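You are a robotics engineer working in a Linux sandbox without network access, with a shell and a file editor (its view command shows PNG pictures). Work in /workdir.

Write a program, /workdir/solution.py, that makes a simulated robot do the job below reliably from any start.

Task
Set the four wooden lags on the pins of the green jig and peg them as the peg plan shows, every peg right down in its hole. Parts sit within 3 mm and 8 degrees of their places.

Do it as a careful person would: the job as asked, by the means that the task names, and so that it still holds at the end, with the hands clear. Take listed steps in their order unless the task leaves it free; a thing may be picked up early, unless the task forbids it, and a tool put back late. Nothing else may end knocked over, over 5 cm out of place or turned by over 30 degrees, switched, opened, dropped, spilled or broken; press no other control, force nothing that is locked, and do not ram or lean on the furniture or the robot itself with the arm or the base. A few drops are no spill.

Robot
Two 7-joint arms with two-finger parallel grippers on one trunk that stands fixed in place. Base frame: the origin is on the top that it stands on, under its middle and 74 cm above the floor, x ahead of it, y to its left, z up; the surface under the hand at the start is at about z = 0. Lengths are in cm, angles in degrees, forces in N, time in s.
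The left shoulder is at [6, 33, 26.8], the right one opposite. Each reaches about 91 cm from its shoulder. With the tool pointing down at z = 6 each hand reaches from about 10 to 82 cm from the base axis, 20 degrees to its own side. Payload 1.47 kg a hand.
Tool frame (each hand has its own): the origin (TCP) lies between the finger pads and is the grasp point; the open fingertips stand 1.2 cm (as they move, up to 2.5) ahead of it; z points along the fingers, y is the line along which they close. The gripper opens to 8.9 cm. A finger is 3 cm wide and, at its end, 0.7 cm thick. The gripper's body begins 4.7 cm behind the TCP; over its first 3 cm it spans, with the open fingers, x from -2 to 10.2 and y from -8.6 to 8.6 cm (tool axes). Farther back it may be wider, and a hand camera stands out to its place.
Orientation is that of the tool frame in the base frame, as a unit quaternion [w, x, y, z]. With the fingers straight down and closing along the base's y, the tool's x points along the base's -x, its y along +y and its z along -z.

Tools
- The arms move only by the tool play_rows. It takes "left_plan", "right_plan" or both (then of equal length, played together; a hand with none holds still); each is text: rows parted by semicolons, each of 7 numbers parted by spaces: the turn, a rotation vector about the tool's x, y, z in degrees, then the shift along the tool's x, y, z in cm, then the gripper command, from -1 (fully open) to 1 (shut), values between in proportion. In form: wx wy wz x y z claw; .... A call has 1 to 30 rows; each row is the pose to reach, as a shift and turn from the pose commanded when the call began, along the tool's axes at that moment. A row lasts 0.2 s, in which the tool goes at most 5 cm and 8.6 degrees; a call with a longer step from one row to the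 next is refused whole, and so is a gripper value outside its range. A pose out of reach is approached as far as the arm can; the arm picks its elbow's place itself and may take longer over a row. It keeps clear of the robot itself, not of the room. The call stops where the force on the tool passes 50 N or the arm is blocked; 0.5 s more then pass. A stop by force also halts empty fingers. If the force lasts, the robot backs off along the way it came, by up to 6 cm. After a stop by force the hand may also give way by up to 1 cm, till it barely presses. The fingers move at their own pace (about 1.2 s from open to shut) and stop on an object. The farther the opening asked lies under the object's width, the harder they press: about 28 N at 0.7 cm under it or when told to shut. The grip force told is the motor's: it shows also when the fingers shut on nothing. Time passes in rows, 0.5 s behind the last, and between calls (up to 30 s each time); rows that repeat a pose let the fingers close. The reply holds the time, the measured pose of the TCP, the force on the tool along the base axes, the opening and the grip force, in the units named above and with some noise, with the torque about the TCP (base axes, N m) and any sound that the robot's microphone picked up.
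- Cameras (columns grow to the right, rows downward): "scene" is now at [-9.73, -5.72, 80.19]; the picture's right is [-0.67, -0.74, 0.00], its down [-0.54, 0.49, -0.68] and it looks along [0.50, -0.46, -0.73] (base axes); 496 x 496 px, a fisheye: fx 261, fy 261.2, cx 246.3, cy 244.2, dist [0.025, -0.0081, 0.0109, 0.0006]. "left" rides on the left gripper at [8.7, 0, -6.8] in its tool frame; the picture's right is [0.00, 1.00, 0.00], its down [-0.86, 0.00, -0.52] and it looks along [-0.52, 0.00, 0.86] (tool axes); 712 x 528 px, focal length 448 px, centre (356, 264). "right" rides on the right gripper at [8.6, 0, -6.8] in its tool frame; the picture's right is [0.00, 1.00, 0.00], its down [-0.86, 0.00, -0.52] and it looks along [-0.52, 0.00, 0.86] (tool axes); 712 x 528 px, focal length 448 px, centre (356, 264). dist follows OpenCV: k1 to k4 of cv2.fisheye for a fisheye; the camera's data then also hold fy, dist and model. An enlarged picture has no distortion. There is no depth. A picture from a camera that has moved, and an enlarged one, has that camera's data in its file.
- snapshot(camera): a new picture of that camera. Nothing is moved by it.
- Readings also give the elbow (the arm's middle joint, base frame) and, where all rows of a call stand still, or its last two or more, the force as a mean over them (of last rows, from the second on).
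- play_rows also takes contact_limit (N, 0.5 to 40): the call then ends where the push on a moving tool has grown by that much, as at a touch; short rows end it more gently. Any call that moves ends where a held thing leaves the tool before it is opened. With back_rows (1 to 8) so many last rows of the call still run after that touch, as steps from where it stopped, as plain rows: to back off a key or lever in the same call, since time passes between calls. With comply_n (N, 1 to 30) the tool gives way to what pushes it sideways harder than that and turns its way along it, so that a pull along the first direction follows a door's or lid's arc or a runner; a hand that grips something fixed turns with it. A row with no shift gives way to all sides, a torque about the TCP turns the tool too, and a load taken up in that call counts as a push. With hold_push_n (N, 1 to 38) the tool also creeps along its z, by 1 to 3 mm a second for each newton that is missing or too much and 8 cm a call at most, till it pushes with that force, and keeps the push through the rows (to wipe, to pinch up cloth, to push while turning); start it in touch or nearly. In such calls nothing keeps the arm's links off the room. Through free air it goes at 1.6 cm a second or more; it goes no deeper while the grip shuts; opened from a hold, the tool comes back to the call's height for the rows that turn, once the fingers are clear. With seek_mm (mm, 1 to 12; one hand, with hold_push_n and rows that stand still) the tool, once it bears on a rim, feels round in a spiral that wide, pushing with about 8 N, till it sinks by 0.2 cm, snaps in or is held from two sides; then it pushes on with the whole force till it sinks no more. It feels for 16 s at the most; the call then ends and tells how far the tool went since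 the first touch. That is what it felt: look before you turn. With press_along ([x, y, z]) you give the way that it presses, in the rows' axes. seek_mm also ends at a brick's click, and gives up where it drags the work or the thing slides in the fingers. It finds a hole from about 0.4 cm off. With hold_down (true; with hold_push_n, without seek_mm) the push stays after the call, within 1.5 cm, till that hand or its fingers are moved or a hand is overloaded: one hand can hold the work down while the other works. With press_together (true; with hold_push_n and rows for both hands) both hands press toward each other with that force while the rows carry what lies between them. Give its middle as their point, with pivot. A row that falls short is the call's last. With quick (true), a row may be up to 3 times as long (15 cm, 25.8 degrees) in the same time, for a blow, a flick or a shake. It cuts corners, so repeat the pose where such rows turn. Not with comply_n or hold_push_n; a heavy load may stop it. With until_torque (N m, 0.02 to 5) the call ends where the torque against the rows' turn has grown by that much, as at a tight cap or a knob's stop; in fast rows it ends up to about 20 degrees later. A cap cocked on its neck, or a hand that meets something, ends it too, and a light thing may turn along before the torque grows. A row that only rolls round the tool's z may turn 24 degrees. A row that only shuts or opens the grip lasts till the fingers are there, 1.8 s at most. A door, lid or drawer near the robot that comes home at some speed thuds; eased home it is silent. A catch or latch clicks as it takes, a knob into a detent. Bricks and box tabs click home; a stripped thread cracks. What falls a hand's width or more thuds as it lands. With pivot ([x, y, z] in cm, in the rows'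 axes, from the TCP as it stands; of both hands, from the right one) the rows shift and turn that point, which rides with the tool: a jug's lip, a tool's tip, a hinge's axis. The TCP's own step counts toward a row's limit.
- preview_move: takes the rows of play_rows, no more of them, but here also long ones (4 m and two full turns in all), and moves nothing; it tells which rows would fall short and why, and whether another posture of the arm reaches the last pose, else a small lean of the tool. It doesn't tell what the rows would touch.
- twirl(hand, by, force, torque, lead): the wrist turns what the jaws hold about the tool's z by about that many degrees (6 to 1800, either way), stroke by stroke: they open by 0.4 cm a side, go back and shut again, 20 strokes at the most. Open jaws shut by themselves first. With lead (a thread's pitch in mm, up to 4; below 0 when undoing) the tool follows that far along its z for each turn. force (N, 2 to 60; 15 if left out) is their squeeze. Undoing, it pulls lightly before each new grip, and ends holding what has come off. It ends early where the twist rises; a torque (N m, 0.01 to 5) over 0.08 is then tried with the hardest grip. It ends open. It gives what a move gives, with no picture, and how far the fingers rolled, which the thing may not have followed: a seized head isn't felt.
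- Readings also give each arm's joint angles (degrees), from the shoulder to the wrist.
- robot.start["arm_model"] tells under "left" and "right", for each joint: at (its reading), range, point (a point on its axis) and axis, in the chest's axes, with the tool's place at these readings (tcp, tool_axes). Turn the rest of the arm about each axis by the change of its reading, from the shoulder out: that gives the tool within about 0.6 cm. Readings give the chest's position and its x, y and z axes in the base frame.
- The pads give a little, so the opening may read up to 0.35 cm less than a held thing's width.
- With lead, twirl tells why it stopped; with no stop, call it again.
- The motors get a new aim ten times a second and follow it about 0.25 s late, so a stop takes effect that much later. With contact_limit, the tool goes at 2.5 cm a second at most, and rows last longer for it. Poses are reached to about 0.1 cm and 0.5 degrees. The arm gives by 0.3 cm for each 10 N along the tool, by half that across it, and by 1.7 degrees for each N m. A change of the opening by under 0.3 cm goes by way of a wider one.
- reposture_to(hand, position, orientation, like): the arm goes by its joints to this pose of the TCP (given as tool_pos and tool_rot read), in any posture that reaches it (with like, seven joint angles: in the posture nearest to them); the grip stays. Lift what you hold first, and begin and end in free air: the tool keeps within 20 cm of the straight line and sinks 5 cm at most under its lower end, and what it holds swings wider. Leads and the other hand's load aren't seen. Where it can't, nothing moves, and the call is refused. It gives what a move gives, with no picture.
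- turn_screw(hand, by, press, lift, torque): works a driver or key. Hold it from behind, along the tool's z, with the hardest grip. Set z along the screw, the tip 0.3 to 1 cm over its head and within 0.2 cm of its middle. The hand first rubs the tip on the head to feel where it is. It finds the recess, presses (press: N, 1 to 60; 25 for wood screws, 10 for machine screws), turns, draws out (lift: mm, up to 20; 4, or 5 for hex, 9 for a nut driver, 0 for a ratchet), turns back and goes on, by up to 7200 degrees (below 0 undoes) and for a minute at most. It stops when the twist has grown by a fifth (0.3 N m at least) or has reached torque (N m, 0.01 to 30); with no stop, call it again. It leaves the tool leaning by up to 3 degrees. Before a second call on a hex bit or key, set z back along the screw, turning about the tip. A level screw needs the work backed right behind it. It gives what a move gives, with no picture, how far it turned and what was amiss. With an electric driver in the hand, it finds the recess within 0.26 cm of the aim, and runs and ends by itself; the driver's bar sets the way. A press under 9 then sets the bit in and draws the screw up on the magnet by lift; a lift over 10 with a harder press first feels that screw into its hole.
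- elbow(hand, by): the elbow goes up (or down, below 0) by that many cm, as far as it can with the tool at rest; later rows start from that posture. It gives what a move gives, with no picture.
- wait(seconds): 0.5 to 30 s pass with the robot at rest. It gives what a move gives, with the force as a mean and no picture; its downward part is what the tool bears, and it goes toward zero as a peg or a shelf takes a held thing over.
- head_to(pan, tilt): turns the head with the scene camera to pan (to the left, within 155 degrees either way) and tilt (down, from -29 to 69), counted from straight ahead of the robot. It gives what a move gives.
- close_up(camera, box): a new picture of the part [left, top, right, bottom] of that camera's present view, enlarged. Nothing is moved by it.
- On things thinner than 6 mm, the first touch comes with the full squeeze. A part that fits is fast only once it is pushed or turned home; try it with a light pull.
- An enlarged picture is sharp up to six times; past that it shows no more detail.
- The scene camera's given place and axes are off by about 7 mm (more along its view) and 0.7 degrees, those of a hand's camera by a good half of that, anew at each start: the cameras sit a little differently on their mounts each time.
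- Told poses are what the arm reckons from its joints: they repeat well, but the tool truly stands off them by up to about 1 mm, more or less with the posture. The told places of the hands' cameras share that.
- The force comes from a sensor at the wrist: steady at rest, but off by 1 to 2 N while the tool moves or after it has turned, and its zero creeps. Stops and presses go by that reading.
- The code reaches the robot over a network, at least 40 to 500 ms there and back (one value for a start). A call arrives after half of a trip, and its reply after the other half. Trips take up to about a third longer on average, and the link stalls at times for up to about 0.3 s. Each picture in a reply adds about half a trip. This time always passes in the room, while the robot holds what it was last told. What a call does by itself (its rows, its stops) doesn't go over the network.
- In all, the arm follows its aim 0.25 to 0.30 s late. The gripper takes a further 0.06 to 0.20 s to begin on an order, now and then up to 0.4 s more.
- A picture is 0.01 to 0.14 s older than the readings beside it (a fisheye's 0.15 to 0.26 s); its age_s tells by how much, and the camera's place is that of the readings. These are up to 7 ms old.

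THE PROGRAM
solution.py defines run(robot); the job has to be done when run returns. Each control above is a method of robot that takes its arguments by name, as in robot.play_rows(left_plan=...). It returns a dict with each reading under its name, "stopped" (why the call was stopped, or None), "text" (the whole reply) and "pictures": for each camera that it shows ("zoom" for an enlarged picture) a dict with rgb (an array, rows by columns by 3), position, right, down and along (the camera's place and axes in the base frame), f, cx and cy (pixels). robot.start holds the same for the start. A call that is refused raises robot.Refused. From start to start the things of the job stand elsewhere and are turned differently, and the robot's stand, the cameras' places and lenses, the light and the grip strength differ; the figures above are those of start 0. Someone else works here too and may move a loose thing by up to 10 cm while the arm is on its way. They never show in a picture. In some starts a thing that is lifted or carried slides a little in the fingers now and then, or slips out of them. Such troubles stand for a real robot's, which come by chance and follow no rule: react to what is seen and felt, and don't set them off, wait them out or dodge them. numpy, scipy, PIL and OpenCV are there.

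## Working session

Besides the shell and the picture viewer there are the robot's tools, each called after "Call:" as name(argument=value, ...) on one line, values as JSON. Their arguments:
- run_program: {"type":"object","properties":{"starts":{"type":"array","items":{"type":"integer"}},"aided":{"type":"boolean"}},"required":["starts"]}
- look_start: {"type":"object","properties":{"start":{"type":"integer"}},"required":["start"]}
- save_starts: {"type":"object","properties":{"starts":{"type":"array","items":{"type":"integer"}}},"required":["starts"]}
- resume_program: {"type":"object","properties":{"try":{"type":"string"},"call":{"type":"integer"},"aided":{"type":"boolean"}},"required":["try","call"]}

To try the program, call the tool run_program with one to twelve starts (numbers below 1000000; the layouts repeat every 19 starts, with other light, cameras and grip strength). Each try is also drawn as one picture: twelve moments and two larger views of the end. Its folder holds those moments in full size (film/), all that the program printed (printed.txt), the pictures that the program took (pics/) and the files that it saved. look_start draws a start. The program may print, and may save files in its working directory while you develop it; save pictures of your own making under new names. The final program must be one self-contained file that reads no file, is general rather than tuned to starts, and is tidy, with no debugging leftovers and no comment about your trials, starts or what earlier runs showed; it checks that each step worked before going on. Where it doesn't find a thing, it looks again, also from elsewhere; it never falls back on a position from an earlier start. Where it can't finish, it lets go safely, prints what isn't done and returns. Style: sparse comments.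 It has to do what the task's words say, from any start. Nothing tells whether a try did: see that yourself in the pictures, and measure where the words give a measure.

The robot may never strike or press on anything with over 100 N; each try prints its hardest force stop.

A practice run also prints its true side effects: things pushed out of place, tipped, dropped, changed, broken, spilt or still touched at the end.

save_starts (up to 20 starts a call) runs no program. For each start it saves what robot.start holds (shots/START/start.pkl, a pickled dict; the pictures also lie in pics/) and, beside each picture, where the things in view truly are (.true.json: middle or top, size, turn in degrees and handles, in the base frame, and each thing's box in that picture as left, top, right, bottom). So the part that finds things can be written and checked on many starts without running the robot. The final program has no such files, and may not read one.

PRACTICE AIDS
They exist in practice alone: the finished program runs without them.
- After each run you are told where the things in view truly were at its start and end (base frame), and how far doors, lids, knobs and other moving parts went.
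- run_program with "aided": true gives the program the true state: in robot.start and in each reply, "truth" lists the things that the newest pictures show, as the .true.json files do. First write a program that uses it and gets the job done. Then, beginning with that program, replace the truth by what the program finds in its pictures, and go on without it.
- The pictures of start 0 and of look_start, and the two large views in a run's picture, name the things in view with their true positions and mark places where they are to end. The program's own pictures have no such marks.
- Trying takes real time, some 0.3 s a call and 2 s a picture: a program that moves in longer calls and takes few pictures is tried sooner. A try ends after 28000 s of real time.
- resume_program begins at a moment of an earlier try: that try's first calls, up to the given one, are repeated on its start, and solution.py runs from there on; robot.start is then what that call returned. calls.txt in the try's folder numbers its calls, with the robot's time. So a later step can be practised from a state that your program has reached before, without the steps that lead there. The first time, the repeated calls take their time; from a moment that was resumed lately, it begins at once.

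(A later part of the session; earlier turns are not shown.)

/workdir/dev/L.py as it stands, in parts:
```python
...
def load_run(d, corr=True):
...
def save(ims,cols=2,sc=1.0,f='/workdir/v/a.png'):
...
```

```bash
cd /workdir && cat dev/src/f_job.py; cat dev/hook.py dev/L.py dev/build.py
```

```text
# The job

Peg = namedtuple('Peg', 'frame colour')
Reach = namedtuple('Reach', 'cost tool joints')
OUT_OF_REACH = Reach(np.inf, None, None)
LAG_OPEN, LAG_RELEASE, PEG_OPEN, PEG_RELEASE = 3.9, 3.3, 2.5, 1.75
HALF_TURN = level(yaw=180)


def grip(x, z, lean):
    """A tool pose in a thing's frame, given by the place of the fingers' lower corner."""
    axes = turn(0, 180) @ turn(1, lean)
    return pose([x, 0, z] - axes @ [-1.5, 0, 2.5], axes)


def cheapest(reaches):
    return min(reaches, key=lambda reach: reach.cost, default=OUT_OF_REACH)


class Job:
    def __init__(self, robot):
        self.arm = Arm(robot)
        self.eye = Eye(robot, self.arm)
        self.jig = self.rack = self.plan = None
        self.lags, self.pegs = [], []
        self.seated, self.pegged = {}, set()

    # Looking round

    def around(self, radius, bearing, z=0):
        return self.arm.chain.shoulder * [1, 1, 0] + radius * turn(2, bearing)[:, 0] + z * UP

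    def views(self, targets, height, **options):
        for target in targets:
            try:
                yield self.eye.look(target, height, **options)
            except NoWay:
                continue

    def sweep(self, height=44):
        stops = [(26, -55), (26, 0), (26, 55), (34, 25), (34, -30), (26, -90), (42, -60), (42, 60), (24, 85)]
        return self.views([self.around(*stop) for stop in stops], height)

    def get_bearings(self):
        pictures, jig = [], None
        for picture in self.sweep():
            pictures.append(picture)
            jig = find_jig(pictures[-3:]) if len(pictures) >= 3 else None
            if jig is not None:
                break
        else:
            raise Setback('the jig is not to be seen')
        note('jig', jig[:2, 3], yaw_of(jig))
        self.read_card(jig)
        middle = jig[:3, 3] + PLATE_TOP * UP
        close = [picture for height, heading, tilt in ((22, 0, -25), (28, 90, 0), (28, -90, 0))
                 for picture in self.views([middle], height, headings=heading + np.arange(-20, 21, 20), tilts=(tilt, tilt - 10))]
        found = calibrate(close + [p for p in pictures if p.sees(place(jig, slab((6, 8), [1]))).all()], jig)
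        note('calibrated', found.share, found.frame[:2, 3], yaw_of(found.frame), untwist(self.eye.correction))
        if len(close) < 2 or found.share < 0.5:
            self.eye.correction = np.eye(4)
            raise Setback('the views of the jig do not agree')
        self.jig = found.frame
        for picture in pictures:
            self.note_lags(picture)
        self.rack = find_rack(pictures)

    def read_card(self, jig):
        behind = place(jig, [24, 0, 0]) - self.arm.chain.shoulder
        for swing in (-4, -20, 12, -40, 32, -60, 52):
            bearing = np.degrees(np.arctan2(behind[1], behind[0])) + swing
            for picture in self.views([self.around(41, bearing, 11)], 47, headings=[bearing], tilts=(30, 20)):
                card = find_card(picture)
                self.plan = None if card is None else read_plan(picture, card)
                if self.plan:
                    note('card', card[:3, 3], yaw_of(card), ''.join(f'{r}{c}{v[0]} ' for (r, c), v in self.plan.items()))
                    self.arm.tall_things = [card_wedge(card)]
                    self.arm.floor, self.arm.far_edge = TRAVEL_FLOOR, card[0, 3] + 5
                    return
        raise Setback('the peg plan is not to be seen')

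    def note_lags(self, picture):
        for z in (LAG_HEIGHT,):
            for lag in find_lags(picture, z, len(HOLES)):
                self.lags = [other for other in self.lags if distance(other, lag) > 2] + [lag]

    def seek_lags(self):
        self.lags = []
        self.arm.set_opening(FULL_OPENING)
        for picture in itertools.chain(self.views([self.arm.aim[:3, 3] * [1, 1, 0]], 40), self.sweep()):
            self.note_lags(picture)
            if len(self.lags) + len(self.seated) >= len(ROWS):
                break
        if not self.lags:
            raise Setback('no lag is to be seen')

    def seek_pegs(self):
        if self.rack is None:
            self.rack = next((rack for p in self.sweep() for rack in [find_rack([p])] if rack is not None), None)
        if self.rack is None:
            raise Setback('the peg rack is not to be seen')
        picture = self.eye.look(self.rack[:3, 3], 32)
        self.rack = find_rack([picture])
        if self.rack is None:
            raise Setback('the peg rack has moved')
        self.pegs = []
        for hole in place(self.rack, RACK_HOLES):
            peg = best_shift(picture, PEG_HEAD, pose(hole + HEAD * UP), 0.2, 0.05)
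            if peg.share > 0.55:
                self.pegs.append(Peg(peg.frame, peg_colour(picture, peg.frame)))
        note('rack', self.rack[:2, 3], ''.join(p.colour[0] for p in self.pegs))
        examined = []
        pictures = itertools.chain([picture], self.views([self.around(22, -90)], 34), self.sweep(36))
        while len(self.pegs) + len(self.pegged) < len(self.plan) and (picture := next(pictures, None)):
            for guess in standing_pegs(picture):
                if min(block.beside(guess[:3, 3]) for block in self.clutter()) < 0.3 or any(distance(guess, g) < 1.5 for g in examined):
                    continue
                examined.append(guess)
                close = list(self.views([guess[:3, 3]], 24, tilts=(-20, 20, 0)))
                peg = fit([picture] + close, PEG_HEAD, guess, (0, 1, 2))
                note('loose', peg.share, peg.frame[:3, 3], [likeness(p, PEG_HEAD, [peg.frame]) for p in [picture] + close])
                if close and peg.share > 0.65 and abs(peg.frame[2, 3] - HEAD - SHANK) < 0.6:
                    self.pegs.append(Peg(levelled(peg.frame, HEAD + SHANK), peg_colour(picture, peg.frame)))
                    if len(self.pegs) + len(self.pegged) >= len(self.plan):
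                        break

    # Planning

    def seat(self, row, jig=None):
        return (self.jig if jig is None else jig) @ level(ROWS[row], 0, SEAT_TOP, -90)

    def socket(self, hole):
        """Where a peg stands that is right down in a hole."""
        row, column = hole
        return self.seated[row] @ level(HOLES[column + 1], 0, HEAD)

    def clutter(self, but=None):
        """The low things that the fingers have to miss."""
        pins = grid([x for row, x in enumerate(ROWS) if row not in self.seated], HOLES[[0, -1]], [0])
        pegs = [peg.frame for peg in self.pegs] + [self.socket(hole) for hole in self.pegged]
        parts = ([lag_block(lag) for lag in self.lags + list(self.seated.values())]
                 + [Block(peg, (0, 0), PEG_RADIUS, peg[2, 3]) for peg in pegs])
        return ([part for part in parts if but is None or norm(part.frame[:3, 3] - but[:3, 3]) > 1]
                + [Block(self.jig @ pose(pin), (0, 0), 0.4, PIN_TOP) for pin in pins]
                + [Block(self.jig, JIG_HALF, 0, PLATE_TOP)]
                + ([] if self.rack is None else [Block(self.rack, RACK_HALF, 0, RACK_TOP)]))

    def reach(self, tool, opening, clutter, near=None):
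        room = block_gap(carry(tool, hand_balls(opening)), clutter)
        cost, joints = self.arm.best_posture(tool, opening) if room > 0.05 else (np.inf, None)
        if joints is None:
            return OUT_OF_REACH
        _, joints = self.arm.best_posture(raised(tool, 5), opening, joints)
        if joints is None:
            return OUT_OF_REACH
        swing = abs(joints - (self.arm.joints if near is None else near)).max()
        return Reach(cost + 8 * max(0.35 - room, 0) + swing / 120, tool, joints)

    def hover(self, tool, like):
        _, joints = self.arm.best_posture(self.arm.over(tool, self.arm.opening, self.arm.load), self.arm.opening, like)
        if joints is None:
            raise NoWay('no posture over the place')
        self.arm.travel(joints)
        return self.eye.snap()

    def grasp(self, tool, width, load):
        arm = self.arm
        arm.glide(raised(tool, max(arm.aim[2, 3] - tool[2, 3] - 0.5, 0)))
        if arm.feel(tool, 8) > 0.25:
            raise Setback('the fingers met something on their way down')
        arm.set_opening(0)
        note('gripped', arm.opening, arm.reading['right_finger_force'], arm.reading['right_wrist_force'])
        if not width - 0.4 < arm.opening < width + 0.25:
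            raise Setback('the fingers did not close on the part')
        arm.load = load
        arm.rise()

    def sink(self, goal, clearance, slack):
        """Lowers the held part into its place, feeling round for it where it lands on a rim."""
        arm = self.arm
        arm.glide(raised(goal, clearance))
        arm.feel(raised(goal, -0.5), 6)
        note('down', arm.measured()[2, 3] - goal[2, 3], arm.reading['right_wrist_force'])
        for _ in range(2):
            if arm.measured()[2, 3] - goal[2, 3] > slack:
                arm.feel_round(14, 0.4)
                note('seek', arm.measured()[:3, 3] - goal[:3, 3], arm.reading['stopped'])
        return arm.measured()[2, 3] - goal[2, 3] < slack

    # Lags

    def plan_lag(self, row):
        options = []
        for lean, offset in itertools.product((25, 35, 42, 12), (0, -2, 2, -3.5, 3.5, -4.5, -5.5, -6.5, -7.5)):
            hold = grip(offset - 0.4, -1.2, lean)
            down = cheapest(self.reach(self.seat(row) @ end @ hold, LAG_RELEASE, self.clutter()) for end in (np.eye(4), HALF_TURN))
            for lag in self.lags if down.joints is not None else []:
                up = cheapest(self.reach(lag @ end @ hold, LAG_OPEN, self.clutter(lag), down.joints) for end in (np.eye(4), HALF_TURN))
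                options.append((up.cost + down.cost + 0.7 * abs(offset) + abs(lean - 25) / 20, hold, up, down))
        cost, *best = min(options, key=lambda option: option[0], default=[np.inf])
        if np.isinf(cost):
            raise NoWay('no lag can be brought to its row')
        return best

    def set_lag(self, row):
        arm = self.arm
        hold, up, down = self.plan_lag(row)
        expected = up.tool @ inv(hold)
        note('LAG', row, expected[:2, 3], yaw_of(expected), 'hold', hold[:3, 3], np.degrees(np.arcsin(hold[0, 2])), up.joints, down.joints)
        arm.set_opening(LAG_OPEN)
        picture = self.hover(up.tool, up.joints)
        self.lags = [lag for lag in self.lags if distance(lag, expected) > 1]
        if not any(distance(lag, expected) < 0.6 for lag in find_lags(picture, expected[2, 3], 5)):
            self.lags = []
            raise Setback('the lag has moved')
        lag = fit([picture], LAG, expected, reach=0.5)
        note('hover', lag.share, untwist(inv(expected) @ lag.frame))
        body = balls_at(place(inv(hold), grid(np.linspace(-10.6, 10.6, 12), [-1.3, 1.3], [-LAG_HEIGHT])))
        self.grasp(lag.frame @ hold, 2 * LAG_HALF[1], body)
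        end = inv(self.seat(row)) @ down.tool @ inv(hold)
        picture = self.hover(down.tool, down.joints)
        for attempt in range(5):
            lag = fit([picture], LAG, picture.tool @ inv(hold), PITCHED, 0.6)
            jig = fit([picture], JIG, self.jig, reach=0.25)
            note('held', lag.share, untwist(hold @ inv(picture.tool) @ lag.frame), 'jig', jig.share, untwist(inv(self.jig) @ jig.frame))
            hold = inv(lag.frame) @ picture.tool
            seat = self.seat(row, jig.frame)
            goal = seat @ end @ hold
            if self.sink(goal, 2.3, 0.25):
                break
            arm.glide(raised(goal, 2.3), step=0.4)
            picture = self.eye.snap()
        else:
            raise Setback('the lag does not go on its pins')
        arm.release(LAG_RELEASE)
        arm.glide(raised(arm.aim, 5))
        picture = self.eye.snap()
        lag = fit([picture], LAG, seat, FREE)
        note('seated', lag.share, untwist(inv(seat) @ lag.frame))
        self.seated[row] = fit([picture], LAG, seat).frame

    # Pegs

    def plan_peg(self, hole):
        spins = [level(yaw=yaw) for yaw in range(0, 360, 10)]
        pegs = [peg for peg in self.pegs if peg.colour == self.plan[hole]]
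        for peg in sorted(pegs, key=lambda peg: (round(peg.frame[2, 3]), distance(peg.frame, self.jig))):
            options = []
            for extra, lean in ((0, 35), (1, 42)):
                hold = grip(-0.5, -1.7, lean)
                down = cheapest(self.reach(self.socket(hole) @ spin @ hold, PEG_RELEASE, self.clutter()) for spin in spins)
                up = cheapest(self.reach(peg.frame @ spin @ hold, PEG_OPEN, self.clutter(peg.frame), down.joints) for spin in spins)
                options.append((up.cost + down.cost + extra, peg, hold, up, down))
            cost, *best = min(options, key=lambda option: option[0])
            if np.isfinite(cost):
                return best
        raise NoWay('no peg can be brought to its hole')

    def set_peg(self, hole):
        arm, row = self.arm, hole[0]
        peg, hold, up, down = self.plan_peg(hole)
        expected = up.tool @ inv(hold)
        note('PEG', hole, expected[:2, 3], yaw_of(expected), yaw_of(down.tool), np.degrees(np.arcsin(hold[0, 2])), down.joints)
        arm.set_opening(PEG_OPEN)
        picture = self.hover(up.tool, up.joints)
        self.pegs = [other for other in self.pegs if other is not peg]
        seen = fit([picture], PEG_HEAD, best_shift(picture, PEG_HEAD, expected, 0.5, 0.05).frame, (0, 1), 0.12)
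        note('hover', seen.share, untwist(inv(expected) @ seen.frame)[:2])
        if seen.share < 0.4:
            raise Setback('the peg has moved')
        self.grasp(seen.frame @ hold, 2 * PEG_RADIUS, balls_at(place(inv(hold), [-(HEAD + SHANK) * UP])))
        spin = inv(self.socket(hole)) @ down.tool @ inv(hold)
        picture = self.hover(down.tool @ inv(hold) @ level(-1.0) @ hold, down.joints)
        free = [shape for k, shape in enumerate(LAG_HOLES[1:-1]) if (row, k) not in self.pegged]
        for attempt in range(4):
            held = fit([picture], PEG_HEAD, picture.tool @ inv(hold), (0, 1), 0.3)
            lag = fit([picture], LAG[:1] + free, self.seated[row], reach=0.25)
            note('held', held.share, untwist(hold @ inv(picture.tool) @ held.frame)[:2], 'lag', lag.share, untwist(inv(self.seated[row]) @ lag.frame)[[0, 1, 5]])
            self.seated[row] = lag.frame
            goal = self.socket(hole) @ spin @ hold
            arm.glide(raised(goal, SHANK + HEAD + 0.3))
            if self.sink(goal, SHANK + 0.6, 0.6):
                break
            arm.rise()
            picture = self.eye.snap()
        else:
            raise Setback('the peg does not go into its hole')
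        arm.release(PEG_RELEASE)
        arm.rise()
        check = fit([self.eye.snap()], PEG_HEAD, self.socket(hole), (0, 1), 0.2)
        note('check', check.share, untwist(inv(self.socket(hole)) @ check.frame)[:2])
        self.pegged.add(hole)

    def work(self):
        if self.jig is None:
            self.get_bearings()
        for row in range(len(ROWS)):
            if row not in self.seated:
                if not self.lags:
                    self.seek_lags()
                self.set_lag(row)
        foot = self.arm.column.frame
        for hole in sorted(set(self.plan) - self.pegged, key=lambda hole: distance(self.socket(hole), foot)):
            if not any(peg.colour == self.plan[hole] for peg in self.pegs):
                self.arm.set_opening(FULL_OPENING)
                self.seek_pegs()
            self.set_peg(hole)
        self.arm.set_opening(FULL_OPENING)
        self.eye.look(self.jig[:3, 3], 30)


def run(robot):
    job = Job(robot)
    job.arm.park_left()
    for _ in range(3):
        try:
            job.work()
            break
        except Setback as setback:
            note('SETBACK', setback, job.arm.reading['text'][-300:] if 'sound' in job.arm.reading['text'] else '')
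            print(setback)
            job.arm.release(job.arm.opening + 0.6)
            job.arm.rise()
            job.lags, job.pegs = [], []
            job.arm.set_opening(FULL_OPENING)
            job.eye.look(job.jig[:3, 3], 40)


# ---- development hooks (not part of the final file) ----
import pickle as _pickle, time as _time, traceback as _tb
_run = run


class _Logged:
    def __init__(self, robot):
        self._r, self.start, self.Refused = robot, robot.start, robot.Refused
        self.last, self.n, self.log, self.pics = robot.start, 0, [], 0

    def __getattr__(self, name):
        f = getattr(self._r, name)

        def call(**kw):
            self.n += 1
            try:
                o = f(**kw)
            except self.Refused as e:
                self.log.append(dict(n=self.n, name=name, kw=kw, refused=str(e)))
                note('REFUSED', name, str(e)[:150])
                raise
            if 'right_tool_pos' in o:
                self.last = o
            e = dict(n=self.n, name=name, kw=kw, out={k: v for k, v in o.items() if k != 'pictures'})
            if o.get('pictures'):
                self.pics += 1
                p = list(o['pictures'].values())[0]
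                e['shot'] = {k: v for k, v in p.items() if k != 'rgb'}
                e['pic'] = self.pics
                e['opening'] = self.last['right_opening']
                e['correction'] = _EYE[0].correction.copy() if _EYE else np.eye(4)
            self.log.append(e)
            return o
        return call


_EYE, _ROB = [], []
_eye_init = Eye.__init__


def _init(self, *a):
    _eye_init(self, *a)
    _EYE.append(self)


Eye.__init__ = _init


def note(*a):
    r = _ROB[0]
    with np.printoptions(precision=2, suppress=True, linewidth=200):
        with open('notes.txt', 'a') as f:
            print(f"[{r.last.get('time', 0):.0f}s c{r.n} p{r.pics}]", *[f'{x:.2f}' if isinstance(x, float) else x for x in a], file=f)


def run(robot):
    r = _Logged(robot)
    _ROB.append(r)
    try:
        _run(r)
    except Exception:
        note(_tb.format_exc())
        print(_tb.format_exc()[-900:])
    finally:
        start = {k: v for k, v in robot.start.items() if k != 'pictures'}
        start['pictures'] = {c: {k: v for k, v in p.items() if k != 'rgb'} for c, p in robot.start.get('pictures', {}).items()}
        _pickle.dump(dict(start=start, log=r.log), open('log.pkl', 'wb'))
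        note('END cpu', _time.process_time())
import sys, glob, pickle, types
sys.path.insert(0,'/workdir/dev')
from lib import *
import lib
from PIL import Image
np.set_printoptions(precision=3, suppress=True, linewidth=190)
class FakeEye: pass
def load_run(d, corr=True):
    if not d.startswith('/'): d='/workdir/runs/'+d
    L=pickle.load(open(d+'/log.pkl','rb'))
    rob=types.SimpleNamespace(start=L['start'])
    arm=Arm(rob); eye=Eye(rob,arm)
    files=sorted(f for f in glob.glob(d+'/pics/*.png') if not f.split('/')[-1].startswith('000_'))
    files.sort(key=lambda f:int(f.split('/')[-1].split('_')[0]))
    last=L['start']
    for e in L['log']:
        if 'right_tool_pos' in e.get('out',{}): last=e['out']
        e['last']=last
    es=[e for e in L['log'] if 'shot' in e]
    if corr and es: eye.correction=es[-1]['correction']
    class Pics:
        def __len__(s): return len(es)
        def __getitem__(s,k):
            e=es[k-1]; shot=dict(e['shot']); shot['rgb']=np.array(Image.open(files[k-1]).convert('RGB'))
            p=Picture(eye,shot,e['last']); p.truth=e['out'].get('truth'); return p
    return types.SimpleNamespace(P=Pics(),arm=arm,eye=eye,log=L['log'],start=L['start'],files=files,n=len(es))
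def load_old(run,names):
    import u
    s=pickle.load(open(f"/workdir/shots/{run.split('start')[1]}/start.pkl",'rb')); rob=types.SimpleNamespace(start=s)
    eye=Eye(rob,Arm(rob)); out=[]
    for n in names.split():
        p=u.load(f'/workdir/runs/{run}/{n}.pkl'); out.append(Picture(eye,p,p['last']))
    return eye,out
def save(ims,cols=2,sc=1.0,f='/workdir/v/a.png'):
    ims=[np.clip(i,0,255).astype(np.uint8) for i in ims]
    ims=[np.dstack([i]*3) if i.ndim==2 else i for i in ims]
    h=max(i.shape[0] for i in ims); w=max(i.shape[1] for i in ims)
    ims=[np.pad(i,((0,h-i.shape[0]),(0,w-i.shape[1]),(0,0))) for i in ims]
    while len(ims)%cols: ims.append(ims[0]*0)
    M=np.vstack([np.hstack(ims[i:i+cols]) for i in range(0,len(ims),cols)])
    if sc!=1: M=cv2.resize(M,None,fx=sc,fy=sc,interpolation=cv2.INTER_AREA if sc<1 else cv2.INTER_CUBIC)
    Image.fromarray(M).save(f)
def dots(im,uv,col=(255,0,255),r=1):
    for x,y in np.asarray(uv).reshape(-1,2):
        if abs(x)<5000 and abs(y)<5000: cv2.circle(im,(int(round(x*16)),int(round(y*16))),int(r*16),col,-1,cv2.LINE_AA,4)
    return im
def u8(p): return np.ascontiguousarray(p.rgb.astype(np.uint8))
"""python3 dev/build.py [final] [extra files...]: lines holding only a note(...) call are dropped from the final build"""
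import sys, glob, re
args=sys.argv[1:]
final='final' in args
extra=[a for a in args if a!='final']
parts=[open(f).read().rstrip('\n')+'\n' for f in sorted(glob.glob('/workdir/dev/src/*.py'))]
s='\n\n'.join(parts)
open('/workdir/dev/lib.py','w').write(s+'\n\ndef note(*a):\n    if VERBOSE: print(*a)\nVERBOSE=False\n')
if final:
    s=''.join(l for l in s.splitlines(True) if not re.match(r'\s*note\(',l))
else:
    s+=''.join('\n\n'+open(f).read() for f in extra)+open('/workdir/dev/hook.py').read()
open('/workdir/solution.py','w').write(s)
compile(s,'solution.py','exec')
print(len(s.splitlines()),'lines')
```

```bash
cd /workdir && cat runs/012_start9/notes.txt | cut -c1-230; echo; cat runs/012_start11/notes.txt | cut -c1-230; cat runs/012_start3/notes.txt | cut -c1-230
```

```text
[12s c8 p3] jig [ 23.33 -32.7 ] 0.52
[18s c10 p4] card [ 47.97 -35.41  13.14] -0.58 00b 01b 04b 06r 11b 12b 15b 22b 23b 24b 30b 33b 35b 
[34s c16 p7] calibrated 0.86 [ 23.01 -32.99] 0.01 [ 0.07 -0.17 -0.07  0.05  0.21  0.54]
[34s c16 p7] LAG 0 [16.83 -4.48] -75.87 hold [-7.46  0.    1.66] 42.00 [103.31  26.59 -20.9  112.18  -6.    82.11 160.  ] [ 49.88 -22.79  16.02 165.93 -12.27  74.58 160.  ]
[40s c19 p8] hover 0.97 [ 0.01 -0.02  0.    0.    0.    0.  ]
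[48s c22 p8] gripped 2.61 27.90 [0.1, 0.0, -0.1]
[50s c23 p8] SETBACK the part slipped out of the fingers 
[70s c38 p14] LAG 0 [36.25 -4.91] -88.54 hold [-7.46  0.    1.66] 42.00 [ 60.76  38.45  -0.62  90.4  -19.96  88.76 156.  ] [ 49.88 -22.79  16.02 165.93 -12.27  74.58 160.  ]
[75s c41 p15] hover 0.99 [-0.01 -0.07  0.    0.    0.   -0.03]
[83s c44 p15] gripped 2.61 27.10 [-0.1, 0.0, -0.1]
[87s c47 p16] held 0.96 [ 0.01 -0.03 -0.06  0.    0.39 -0.01] jig 0.53 [-0.04  0.    0.    0.    0.   -0.03]
[93s c49 p16] down -0.02 [0.0, 0.3, 0.3]
[96s c52 p17] seated 0.95 [ 0.02 -0.   -0.02  0.6   0.29 -0.07]
[96s c52 p17] LAG 1 [24.94 -2.13] -90.06 hold [-0.96  0.    1.66] 42.00 [ 84.34  26.   -17.56 112.42  -8.39  81.73 160.  ] [ 47.09 -30.39  -0.16 172.27 -28.51  73.6  154.  ]
[100s c55 p18] hover 1.00 [-0.   -0.01  0.   -0.   -0.    0.05]
[108s c58 p18] gripped 2.61 27.90 [0.2, -0.1, 0.0]
[112s c61 p19] held 0.97 [-0.02 -0.03 -0.04  0.    0.28  0.09] jig 0.70 [-0.02 -0.09  0.    0.    0.   -0.02]
[117s c63 p19] down -0.04 [0.1, 0.2, 0.1]
[120s c66 p20] seated 0.98 [ 0.01 -0.   -0.04  0.16  0.16  0.07]
[120s c66 p20] LAG 2 [16.68 -4.08] -76.13 hold [-0.61  0.    1.71] 35.00 [ 97.76  10.58 -18.19 132.03 -11.38  70.5  162.  ] [ 34.14 -30.6   -0.56 170.58 -32.06  65.09 144.  ]
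[125s c69 p21] hover 1.00 [-0.06 -0.02 -0.   -0.   -0.    0.01]
[132s c72 p21] gripped 2.61 28.40 [-0.2, 0.0, 0.2]
[137s c75 p22] held 0.97 [ 0.04 -0.03 -0.04 -0.   -0.15  0.13] jig 0.70 [-0.01 -0.01  0.    0.    0.    0.02]
[142s c77 p22] down -0.06 [-0.2, 0.4, 0.1]
[145s c80 p23] seated 0.97 [-0.    0.01 -0.06  0.26  0.05 -0.  ]
[145s c80 p23] LAG 3 [  4.04 -15.8 ] -59.49 hold [-1.45  0.    1.56] 12.00 [ 94.91 -35.97   9.01 173.23   1.79  53.81 160.  ] [ 12.86 -34.9   -0.58 171.38 -16.49  47.34 114.  ]
[149s c83 p24] hover 1.00 [-0.01 -0.03  0.    0.   -0.    0.03]
[156s c86 p24] gripped 2.61 27.90 [-0.2, 0.0, 0.1]
[161s c89 p25] held 0.94 [-0.   -0.03 -0.08  0.   -0.22  0.02] jig 0.40 [ 0.02 -0.04  0.    0.    0.    0.05]
[167s c91 p25] down -0.04 [-0.3, -0.1, 0.2]
[170s c94 p26] seated 0.97 [-0.05 -0.   -0.1   0.31 -0.23 -0.07]
[174s c97 p27] rack [ 20.99 -54.52] bbbbbbbbbbbr
[177s c99 p28] loose 0.96 [ -1.01 -54.46   3.19] [array([0.94]), array([0.98])]
[177s c99 p28] PEG (0, 4) [ -1.01 -54.46] 160.00 169.91 42.00 [-40.96 -22.62  31.21 160.12   7.51  81.98 170.  ]
[182s c102 p29] hover 1.00 [ 0.06 -0.02]
[189s c105 p29] gripped 1.28 27.30 [-0.2, 0.1, 0.0]
[193s c108 p30] held 0.83 [-0.   -0.03] lag 0.95 [-0.02 -0.01  0.01]
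[199s c111 p30] down -0.03 [0.1, 0.0, 0.5]
[202s c114 p31] check 0.88 [-0.04  0.01]
[202s c114 p31] PEG (0, 1) [ 24.93 -50.52] -130.00 -120.08 35.00 [ 26.14 -32.93  18.68 166.78  -1.83  77.85 160.  ]
[206s c117 p32] hover 1.00 [-0.01  0.03]
[213s c120 p32] gripped 1.28 28.10 [-0.2, 0.2, 0.1]
[217s c123 p33] held 0.70 [-0.01 -0.02] lag 0.96 [0.03 0.03 0.21]
[223s c126 p33] down -0.01 [0.3, -0.2, 0.7]
[226s c129 p34] check 0.85 [-0.03 -0.04]
[226s c129 p34] PEG (0, 0) [ 20.98 -50.52] -140.00 -89.87 35.00 [ 61.83 -34.04   1.19 168.58 -15.04  77.67 160.  ]
[230s c132 p35] hover 1.00 [ 0.02 -0.02]
[237s c135 p35] gripped 1.28 28.00 [0.1, 0.0, 0.0]
[241s c138 p36] held 1.00 [-0.02 -0.03] lag 0.99 [-0.04 -0.02  0.06]
[247s c141 p36] down 0.02 [0.2, -0.2, 0.6]
[250s c144 p37] check 0.47 [-0.   -0.03]
[250s c144 p37] PEG (0, 6) [ 28.94 -54.51] -140.00 -159.82 35.00 [ -9.4  -32.75   4.74 167.74 -12.48  77.18 160.  ]
[255s c147 p38] hover 0.72 [0.   0.02]
[261s c150 p38] gripped 1.28 27.70 [0.1, 0.1, 0.3]
[265s c153 p39] held 0.81 [-0.04 -0.03] lag 0.97 [ 0.07 -0.12 -0.07]
[271s c156 p39] down -0.03 [0.1, 0.0, 0.5]
[274s c159 p40] check 0.70 [0.04 0.08]
[274s c159 p40] PEG (1, 2) [ 16.98 -50.53] -150.00 -109.94 35.00 [ 34.25 -29.93   3.58 166.2  -17.14  74.59 156.  ]
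[278s c162 p41] hover 1.00 [ 0.03 -0.02]
[285s c165 p41] gripped 1.28 28.10 [-0.1, -0.1, 0.2]
[289s c168 p42] held 0.78 [-0.06 -0.02] lag 0.92 [-0.05  0.01 -0.02]
[295s c171 p42] down 0.02 [-0.1, -0.1, 0.6]
[298s c174 p43] check 0.88 [-0.09 -0.03]
[298s c174 p43] PEG (1, 1) [ 12.98 -50.53] -170.00 -89.96 35.00 [ 49.77 -33.2    0.98 168.56 -21.76  74.1  152.  ]
[303s c177 p44] hover 0.80 [ 0.08 -0.08]
[309s c180 p44] gripped 1.28 27.70 [0.0, 0.2, 0.5]
[314s c183 p45] held 0.96 [-0.05 -0.03] lag 0.90 [-0.1   0.01  0.01]
[320s c186 p45] down -0.02 [0.3, -1.1, 0.2]
[323s c189 p46] check 0.53 [ 0.05 -0.02]
[323s c189 p46] PEG (1, 5) [ 24.99 -54.52] -170.00 -129.95 35.00 [ 11.79 -30.63   2.34 166.8  -19.57  73.99 154.  ]
[329s c193 p47] hover 1.00 [ 0.04 -0.03]
[336s c196 p47] gripped 1.28 28.40 [-0.1, 0.0, 0.1]
[340s c199 p48] held 0.56 [ 0.01 -0.03] lag 0.92 [ 0.01 -0.06  0.02]
[346s c202 p48] down 0.03 [-0.2, -0.1, 0.7]
[349s c205 p49] check 0.62 [-0.02 -0.05]
[349s c205 p49] PEG (2, 3) [ 20.99 -54.52] -130.00 -119.96 35.00 [ 23.88 -20.48   0.35 159.32 -20.57  71.87 156.  ]
[353s c208 p50] hover 1.00 [ 0.   -0.02]
[360s c211 p50] gripped 1.28 28.30 [0.1, -0.1, 0.3]
[364s c214 p51] held 0.70 [ 0.02 -0.03] lag 0.96 [ 0.01 -0.08 -0.03]
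[370s c217 p51] down 0.01 [-0.1, 0.2, 0.6]
[373s c220 p52] check 0.62 [-0.05  0.  ]
[373s c220 p52] PEG (2, 2) [ 16.99 -54.53] -160.00 -89.99 35.00 [ 35.11 -29.91   4.23 167.07 -26.63  68.35 144.  ]
[377s c223 p53] hover 1.00 [ 0.01 -0.04]
[384s c226 p53] gripped 1.28 27.60 [-0.2, 0.0, 0.4]
[388s c229 p54] held 1.00 [ 0.04 -0.03] lag 0.90 [-0.04  0.06  0.01]
[394s c232 p54] down -0.01 [-0.1, 0.1, 0.8]
[397s c235 p55] check 0.72 [ 0.08 -0.  ]
[397s c235 p55] PEG (2, 4) [ 12.99 -54.53] -160.00 -89.98 35.00 [ 29.32 -37.61   0.19 172.26 -32.48  67.93 138.  ]
[402s c238 p56] hover 1.00 [ 0.01 -0.04]
[409s c241 p56] gripped 1.28 28.00 [0.0, -0.1, 0.1]
[413s c244 p57] held 0.81 [-0.01 -0.04] lag 1.00 [ 0.03 -0.   -0.15]
[419s c247 p57] down 0.00 [-0.1, -0.1, 0.8]
[422s c250 p58] check 0.93 [-0.02 -0.04]
[422s c250 p58] PEG (3, 3) [ 24.94 -58.52] 180.00 -90.01 35.00 [ 27.59 -24.16   0.93 163.48 -33.87  63.53 140.  ]
[427s c253 p59] hover 0.95 [0.04 0.  ]
[433s c256 p59] gripped 1.28 27.90 [0.0, 0.0, 0.2]
[438s c258 p59] SETBACK the part slipped out of the fingers 
[447s c265 p61] rack [ 20.98 -54.54] bb
[471s c281 p69] loose 0.62 [ 12.34 -66.67   4.36] [array([0.85]), array([0.24])]
[482s c287 p72] PEG (3, 3) [ 20.93 -58.54] 20.00 89.99 35.00 [ -27.47  -24.05   -1.24  163.39   33.7    63.51 -140.  ]
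[488s c290 p73] hover 0.95 [ 0.08 -0.02]
[495s c293 p73] gripped 1.28 28.30 [0.2, 0.2, 0.3]
[499s c296 p74] held 1.00 [ 0.02 -0.03] lag 0.91 [-0.13 -0.02 -0.02]
[505s c299 p74] down 0.02 [0.1, 0.1, 0.9]
[508s c302 p75] check 0.82 [0.01 0.07]
[508s c302 p75] PEG (3, 5) [ 16.98 -58.54] 60.00 79.97 35.00 [ -36.65  -22.8    -2.29  162.44   33.34   63.14 -140.  ]
[513s c305 p76] hover 0.93 [ 0.1  -0.04]
[520s c308 p76] gripped 1.28 27.80 [0.2, 0.0, 0.3]
[524s c311 p77] held 0.96 [ 0.   -0.03] lag 0.92 [0.02 0.08 0.02]
[530s c314 p77] down 0.04 [-0.1, -0.2, 0.8]
[533s c317 p78] check 0.68 [-0.    0.01]
[538s c320 p79] rack [ 21.01 -54.5 ] 
[547s c326 p82] loose 0.57 [ 12.19 -71.45   2.78] [array([0.78]), array([0.62])]
[565s c338 p88] loose 0.55 [ 12.54 -66.79   3.57] [array([0.78]), array([0.02])]
[577s c345 p91] SETBACK no peg can be brought to its hole 
[582s c349 p92] END cpu 18.26

[10s c7 p3] jig [ 22.8  -32.62] 0.05
[16s c9 p4] card [ 47.77 -35.33  12.85] 5.56 00b 01b 04b 06r 11b 12b 15b 22b 23b 24b 30b 33b 35b 
[32s c15 p7] calibrated 0.84 [ 23.01 -32.99] -0.02 [-0.2  -0.13 -0.26  0.38  0.06  0.11]
[32s c15 p7] LAG 0 [24.28 -4.85] -93.21 hold [-7.46  0.    1.66] 42.00 [ 86.85  32.77 -20.49 102.36  -3.19  86.32 160.  ] [ 49.76 -22.69  16.09 165.86 -12.27  74.55 160.  ]
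[38s c18 p8] hover 1.00 [-0.06 -0.    0.    0.    0.    0.02]
[44s c21 p8] gripped 0.00 20.70 [0.0, 0.5, -0.3]
[44s c21 p8] SETBACK the fingers did not close on the part 
[64s c37 p14] LAG 0 [28.44 -7.74] -93.77 hold [-7.46  0.    1.66] 42.00 [ 74.59  30.08 -12.34 105.07 -10.03  84.45 160.  ] [ 49.76 -22.69  16.09 165.86 -12.27  74.55 160.  ]
[69s c40 p15] hover 0.99 [-0.   -0.09  0.   -0.   -0.    0.01]
[75s c43 p15] gripped 2.61 26.00 [-0.3, 0.3, 0.1]
[79s c45 p15] SETBACK the part slipped out of the fingers 
[96s c60 p21] LAG 0 [ 24.41 -11.42] -88.75 hold [-7.46  0.    1.66] 42.00 [ 86.36  21.38 -19.3  119.72  -9.94  78.86 160.  ] [ 49.76 -22.69  16.09 165.86 -12.27  74.55 160.  ]
[100s c63 p22] SETBACK the lag has moved 
[106s c67 p23] END cpu 6.04
[12s c8 p3] jig [ 22.89 -32.73] -0.30
[18s c10 p4] card [ 46.71 -37.78  13.  ] 3.20 00b 01b 04b 06r 11b 12b 15b 22b 23b 24b 30b 33b 35b 
[34s c16 p7] calibrated 0.86 [ 23.01 -33.  ] 0.03 [ 0.26 -0.39 -0.31 -0.22 -0.23 -0.27]
[34s c16 p7] LAG 0 [28.57 -4.89] -91.64 hold [-7.46  0.    1.66] 42.00 [ 74.01  33.77  -9.71  98.66 -10.67  87.   160.  ] [ 49.83 -22.76  16.12 165.9  -12.23  74.57 160.  ]
[39s c19 p8] hover 0.99 [ 0.02  0.03  0.    0.   -0.    0.06]
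[45s c22 p8] gripped 2.59 28.30 [0.0, -0.3, 0.4]
[50s c25 p9] held 0.95 [-0.02 -0.04 -0.   -0.    0.18 -0.26] jig 0.62 [-0.06 -0.05  0.    0.    0.   -0.06]
[54s c27 p9] down -0.01 [-0.1, -0.2, 0.2]
[57s c30 p10] seated 0.96 [-0.02  0.07 -0.05  0.92  0.25 -0.01]
[57s c30 p10] LAG 1 [22.43 -6.71] -85.11 hold [-0.96  0.    1.66] 42.00 [ 92.33  17.31 -22.48 126.11 -11.1   76.51 160.  ] [ 47.07 -30.36  -0.06 172.26 -28.44  73.57 154.  ]
[62s c33 p11] hover 1.00 [ 0.02  0.02  0.   -0.   -0.   -0.  ]
[68s c36 p11] gripped 2.59 27.70 [-0.3, -0.4, 0.9]
[72s c39 p12] held 0.99 [-0.04 -0.01 -0.01  0.    0.07  0.21] jig 0.77 [-0.05 -0.04  0.    0.    0.   -0.  ]
[77s c41 p12] down -0.02 [-0.3, 0.0, -0.2]
[79s c44 p13] seated 0.97 [-0.03  0.04 -0.05  0.48  0.05  0.15]
[79s c44 p13] LAG 2 [ 12.59 -11.46] -108.79 hold [-0.96  0.    1.66] 42.00 [   4.19   17.76   68.34  138.59  -12.2    78.09 -166.  ] [ 41.92 -22.28  -3.   166.84 -34.78  69.36 152.  ]
[89s c48 p14] hover 1.00 [ 0.07  0.01  0.   -0.   -0.    0.  ]
[95s c51 p14] gripped 2.59 27.70 [-0.1, 0.1, 0.1]
[97s c53 p14] REFUSED reposture_to it found no way there; nothing moved
[97s c54 p14] REFUSED reposture_to it found no way there; nothing moved
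[100s c56 p14] REFUSED reposture_to it found no way there; nothing moved
[100s c57 p14] REFUSED reposture_to it found no way there; nothing moved
[100s c58 p14] REFUSED reposture_to it found no way there; nothing moved
[109s c61 p15] held 1.00 [ 0.06 -0.   -0.07 -0.    0.05  0.02] jig 0.74 [ 0.01 -0.02  0.    0.    0.   -0.01]
[113s c63 p15] down -0.02 [-0.1, -0.1, 0.2]
[116s c66 p16] seated 0.99 [-0.03 -0.01 -0.03  0.23  0.22 -0.05]
[116s c66 p16] LAG 3 [  4.06 -16.15] -93.96 hold [-0.1  0.   1.7] 25.00 [ 131.47  -30.04  -42.22  164.63  -16.29   65.15 -158.  ] [ 19.73 -29.37  -0.44 168.41 -29.93  53.72 130.  ]
[125s c70 p17] hover 1.00 [ 0.05 -0.01  0.   -0.    0.   -0.03]
[131s c73 p17] gripped 2.59 27.80 [-0.1, 0.0, 0.0]
[133s c75 p17] REFUSED reposture_to it found no way there; nothing moved
[141s c77 p17] SETBACK a move fell short: None 
[157s c92 p23] SETBACK no lag can be brought to its row 
[174s c107 p29] SETBACK no lag can be brought to its row 
[178s c111 p30] END cpu 9.44
```

```bash
cd /workdir && ls runs/012_start11 runs/012_start11/film; cat dev/track.py; cat runs/012_start11/printed.txt | cut -c1-400
```

```text
runs/012_start11:
calls.txt
film
film.png
log.pkl
notes.txt
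pics
printed.txt
solution.py

runs/012_start11/film:
00_0s.png
01_10s.png
02_16s.png
03_32s.png
04_44s.png
05_52s.png
06_64s.png
07_69s.png
08_81s.png
09_92s.png
10_98s.png
11_106s.png
import sys; sys.path.insert(0,'/workdir/dev')
from L import *
R=load_run(sys.argv[1]); a,b=int(sys.argv[2]),int(sys.argv[3])
def P(pos,q): return pose(pos,Rotation.from_quat(np.roll(q,-1)).as_matrix())
aim=None
for e in R.log[:b]:
    if 'out' not in e: continue
    o=e['out']; kw=e['kw']
    if 'shot' in e:
        sh=e['shot']; T=pose(sh['position'],Rotation.from_matrix(np.array([sh['right'],sh['down'],sh['along']]).T).as_matrix())@inv(R.eye.mount)
        if e['n']>=a: print(e['n'],'   pic',(T[:3,3]-M[:3,3]).round(2))
        continue
    if 'right_tool_pos' not in o: continue
    M=P(o['right_tool_pos'],o['right_tool_rot'])
    if e['name']=='reposture_to': aim=P(kw['position'],kw['orientation'])
    elif 'right_plan' in kw and aim is not None:
        v=np.array(kw['right_plan'].split(';')[-1].split(),float); new=aim@twist(np.r_[v[3:6],v[:3]])
        if o['stopped']: w=unit(new[:3,3]-aim[:3,3]); new=pose(w*((M[:3,3]-new[:3,3])@w))@new
        aim=new
    if aim is not None and e['n']>=a: print(e['n'],e['name'][:4],'C' if 'contact_limit' in kw else ' ',aim[:3,3].round(2),'err',(M[:3,3]-aim[:3,3]).round(2),untwist(M@inv(aim))[3:].round(2),o['right_joint angles'],o['right_wrist_force'])
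the fingers did not close on the part
the part slipped out of the fingers
the lag has moved
```

```bash
cd /workdir && cat > /tmp/x.py <<'E'
import sys; sys.path.insert(0,'dev')
from L import *
def show(run,a,b):
    R=load_run(run)
    print('==',run)
    for e in R.log[a-1:b]:
        o=e.get('out')
        if o is None: print(e['n'],e['name'],'REFUSED',e['refused'],np.round(e['kw']['like'])); continue
        t=o['text']
        print(e['n'],e['name'],o.get('time'),o.get('right_tool_pos'),o.get('right_opening'),o.get('stopped'),o.get('right_joint angles'), np.round(e['kw'].get('like',[])), [l for l in t.split('\n') if not l.startswith(('left','right','chest','head','time'))][:4])
show('012_start9',22,25); show('012_start9',256,260); show('012_start11',43,47); show('012_start3',73,79)
E
python3 /tmp/x.py | cut -c1-420
```

```text
== 012_start9
22 play_rows 47.6 [14.96, 2.74, 3.07] 2.61 None [101.3, 32.4, -18.6, 112.7, -5.0, 75.9, 160.8] [] []
23 play_rows 49.8 [15.0, 2.74, 9.11] 0.0 None [101.9, 25.1, -19.3, 111.9, -7.0, 83.6, 160.6] [] []
24 play_rows 51.1 [14.99, 2.75, 9.09] 0.61 None [101.9, 25.2, -19.3, 111.8, -7.0, 83.6, 160.6] [] []
25 play_rows 53.4 [15.0, 2.73, 9.1] 8.87 None [101.9, 25.2, -19.3, 111.8, -7.0, 83.7, 160.6] [] []
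== 012_start9
256 play_rows 433.4 [25.59, -58.51, 5.01] 1.28 None [-20.4, 13.1, -18.6, 136.0, -19.9, 61.2, 154.7] [] []
257 play_rows 435.4 [25.57, -58.5, 10.57] 1.28 None [-19.5, 5.0, -19.0, 134.6, -20.7, 70.6, 153.4] [] []
258 reposture_to 438.0 [29.29, -31.27, 10.65] 0.0 stopped (right hand): the held thing left the tool; the commanded pose is now the measured one [28.2, -21.8, 2.4, 162.7, -33.0, 62.8, 141.6] [ 29. -22.   1. 163. -33.  63. 142.] ['stopped (right hand): the held thing left the tool; the commanded pose is now the measured one']
259 play_rows 439.2 [29.29, -31.29, 10.64] 0.61 None [28.2, -21.7, 2.3, 162.6, -33.0, 62.8, 141.6] [] []
260 play_rows 441.4 [29.29, -31.29, 10.63] 8.87 None [28.2, -21.7, 2.3, 162.7, -33.0, 62.8, 141.7] [] []
== 012_start11
43 play_rows 75.2 [28.84, -0.31, 3.08] 2.61 None [73.2, 35.5, -10.8, 105.6, -9.9, 78.6, 161.3] [] []
44 play_rows 77.1 [28.81, -0.33, 9.14] 2.61 None [73.8, 28.7, -11.2, 105.1, -10.7, 85.8, 160.3] [] []
45 reposture_to 79.4 [16.79, -25.01, 9.26] 0.0 stopped (right hand): the held thing left the tool; the commanded pose is now the measured one [47.2, -20.9, 19.1, 165.1, -11.6, 73.3, 160.4] [ 48. -22.  18. 166. -12.  73. 160.] ['stopped (right hand): the held thing left the tool; the commanded pose is now the measured one']
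46 play_rows 80.5 [16.79, -25.0, 9.26] 0.59 None [47.3, -20.9, 19.0, 165.1, -11.7, 73.3, 160.4] [] []
47 play_rows 82.7 [16.79, -25.0, 9.25] 8.89 None [47.3, -20.9, 19.0, 165.1, -11.7, 73.3, 160.4] [] []
== 012_start3
73 play_rows 131.0 [4.06, -16.13, 3.07] 2.59 None [131.9, -15.5, -42.7, 167.1, -10.2, 50.0, -165.1] [] []
74 play_rows 132.9 [4.07, -16.13, 9.16] 2.59 None [127.6, -31.3, -37.5, 164.2, -14.4, 67.6, -159.0] [] []
75 reposture_to REFUSED it found no way there; nothing moved [ 47. -29. -11. 144. -25.  76.  50.]
76 reposture_to 135.6 [22.36, -10.3, 22.76] 2.59 None [90.9, -40.0, -34.7, 144.9, -14.2, 75.9, -84.8] [ 94. -41. -37. 145. -16.  76. -83.] []
77 reposture_to 140.6 [29.99, -32.33, 9.78] 2.64 None [16.4, -29.7, 3.5, 168.7, -28.3, 51.0, 128.4] [ 18. -28.   1. 169. -30.  52. 130.] []
78 play_rows 142.3 [29.99, -32.33, 9.76] 3.19 None [16.4, -29.8, 3.5, 168.8, -28.4, 50.9, 128.5] [] []
79 play_rows 144.0 [29.99, -32.33, 9.75] 8.88 None [16.4, -29.8, 3.5, 168.8, -28.4, 50.8, 128.5] [] []
```

View /workdir/runs/012_start11/film.png

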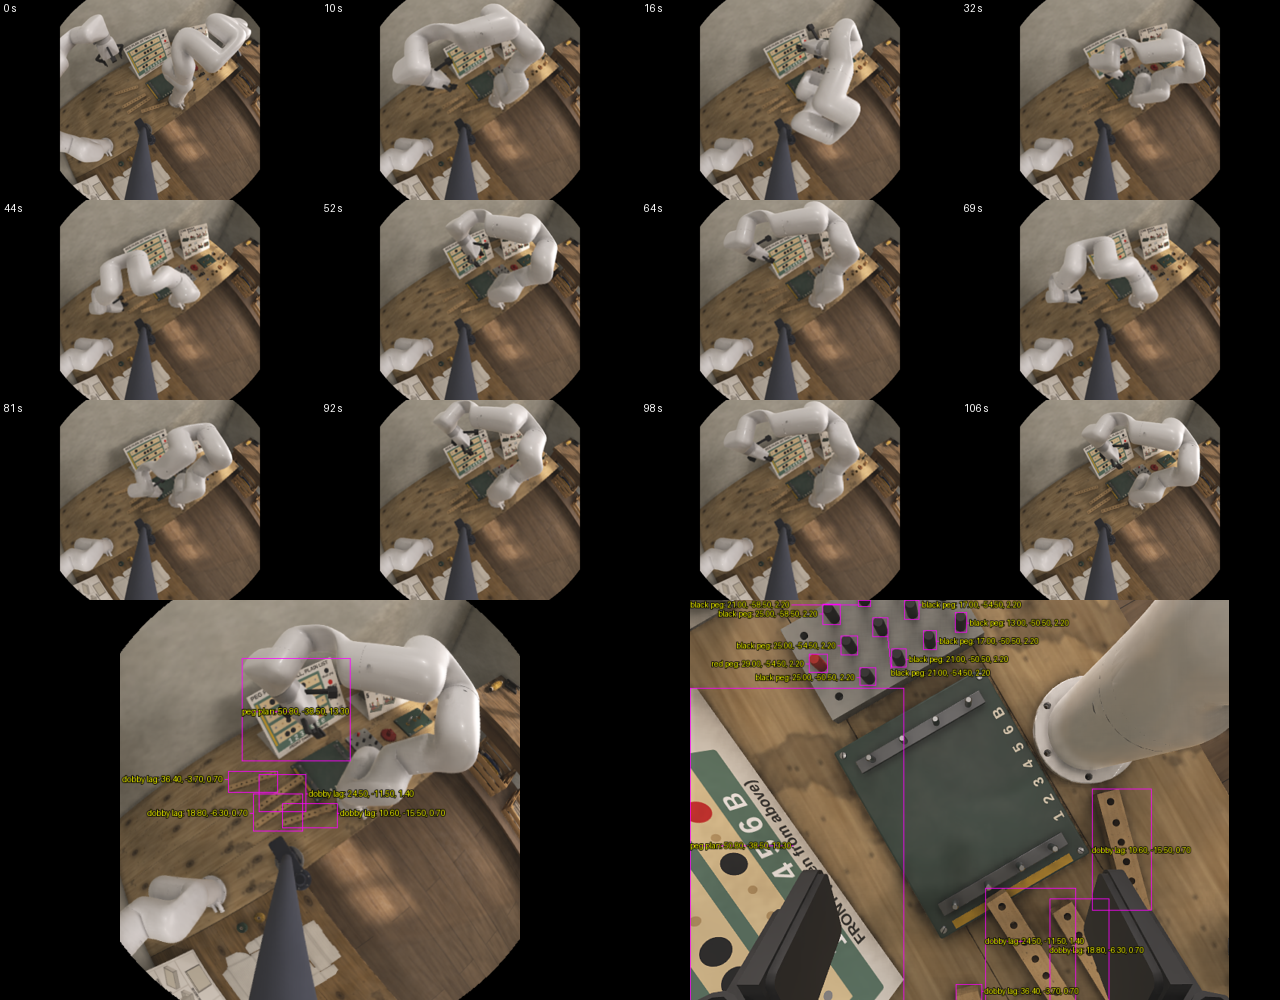

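```bash
cd /workdir && cat > /tmp/x.py <<'E'
import sys; sys.path.insert(0,'dev')
from L import *
R=load_run('012_start9')
for k in (60,92):
    p=R.P[k]
    print(k,[(t.get('name'),t.get('middle') or t.get('top')) for t in (p.truth or [])] if isinstance(p.truth,list) else p.truth)
print(R.P[60].truth[0] if isinstance(R.P[60].truth,list) else '')
save([R.P[60].rgb,R.P[92].rgb],2)
E
python3 /tmp/x.py | cut -c1-1500
```

```text
60 [('dobby lag', None), ('black peg', None), ('black peg', None), ('black peg', None), ('red peg', None), ('dobby lag', None), ('black peg', None), ('black peg', None), ('dobby lag', None), ('black peg', None), ('black peg', None), ('dobby lag', None), ('black peg', None), ('black peg', None), ('black peg', None), ('peg plan', None)]
92 [('dobby lag', None), ('black peg', None), ('black peg', None), ('black peg', None), ('red peg', None), ('dobby lag', None), ('black peg', None), ('black peg', None), ('black peg', None), ('dobby lag', None), ('black peg', None), ('black peg', None), ('black peg', None), ('dobby lag', None), ('black peg', None), ('black peg', None)]
{'name': 'dobby lag', 'centre': [29.3, -33.0, 2.3], 'size': [21.2, 2.6, 1.4], 'yaw': -90.0, 'tilt': 0, 'foot_top_z': [1.6, 3.0]}
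```

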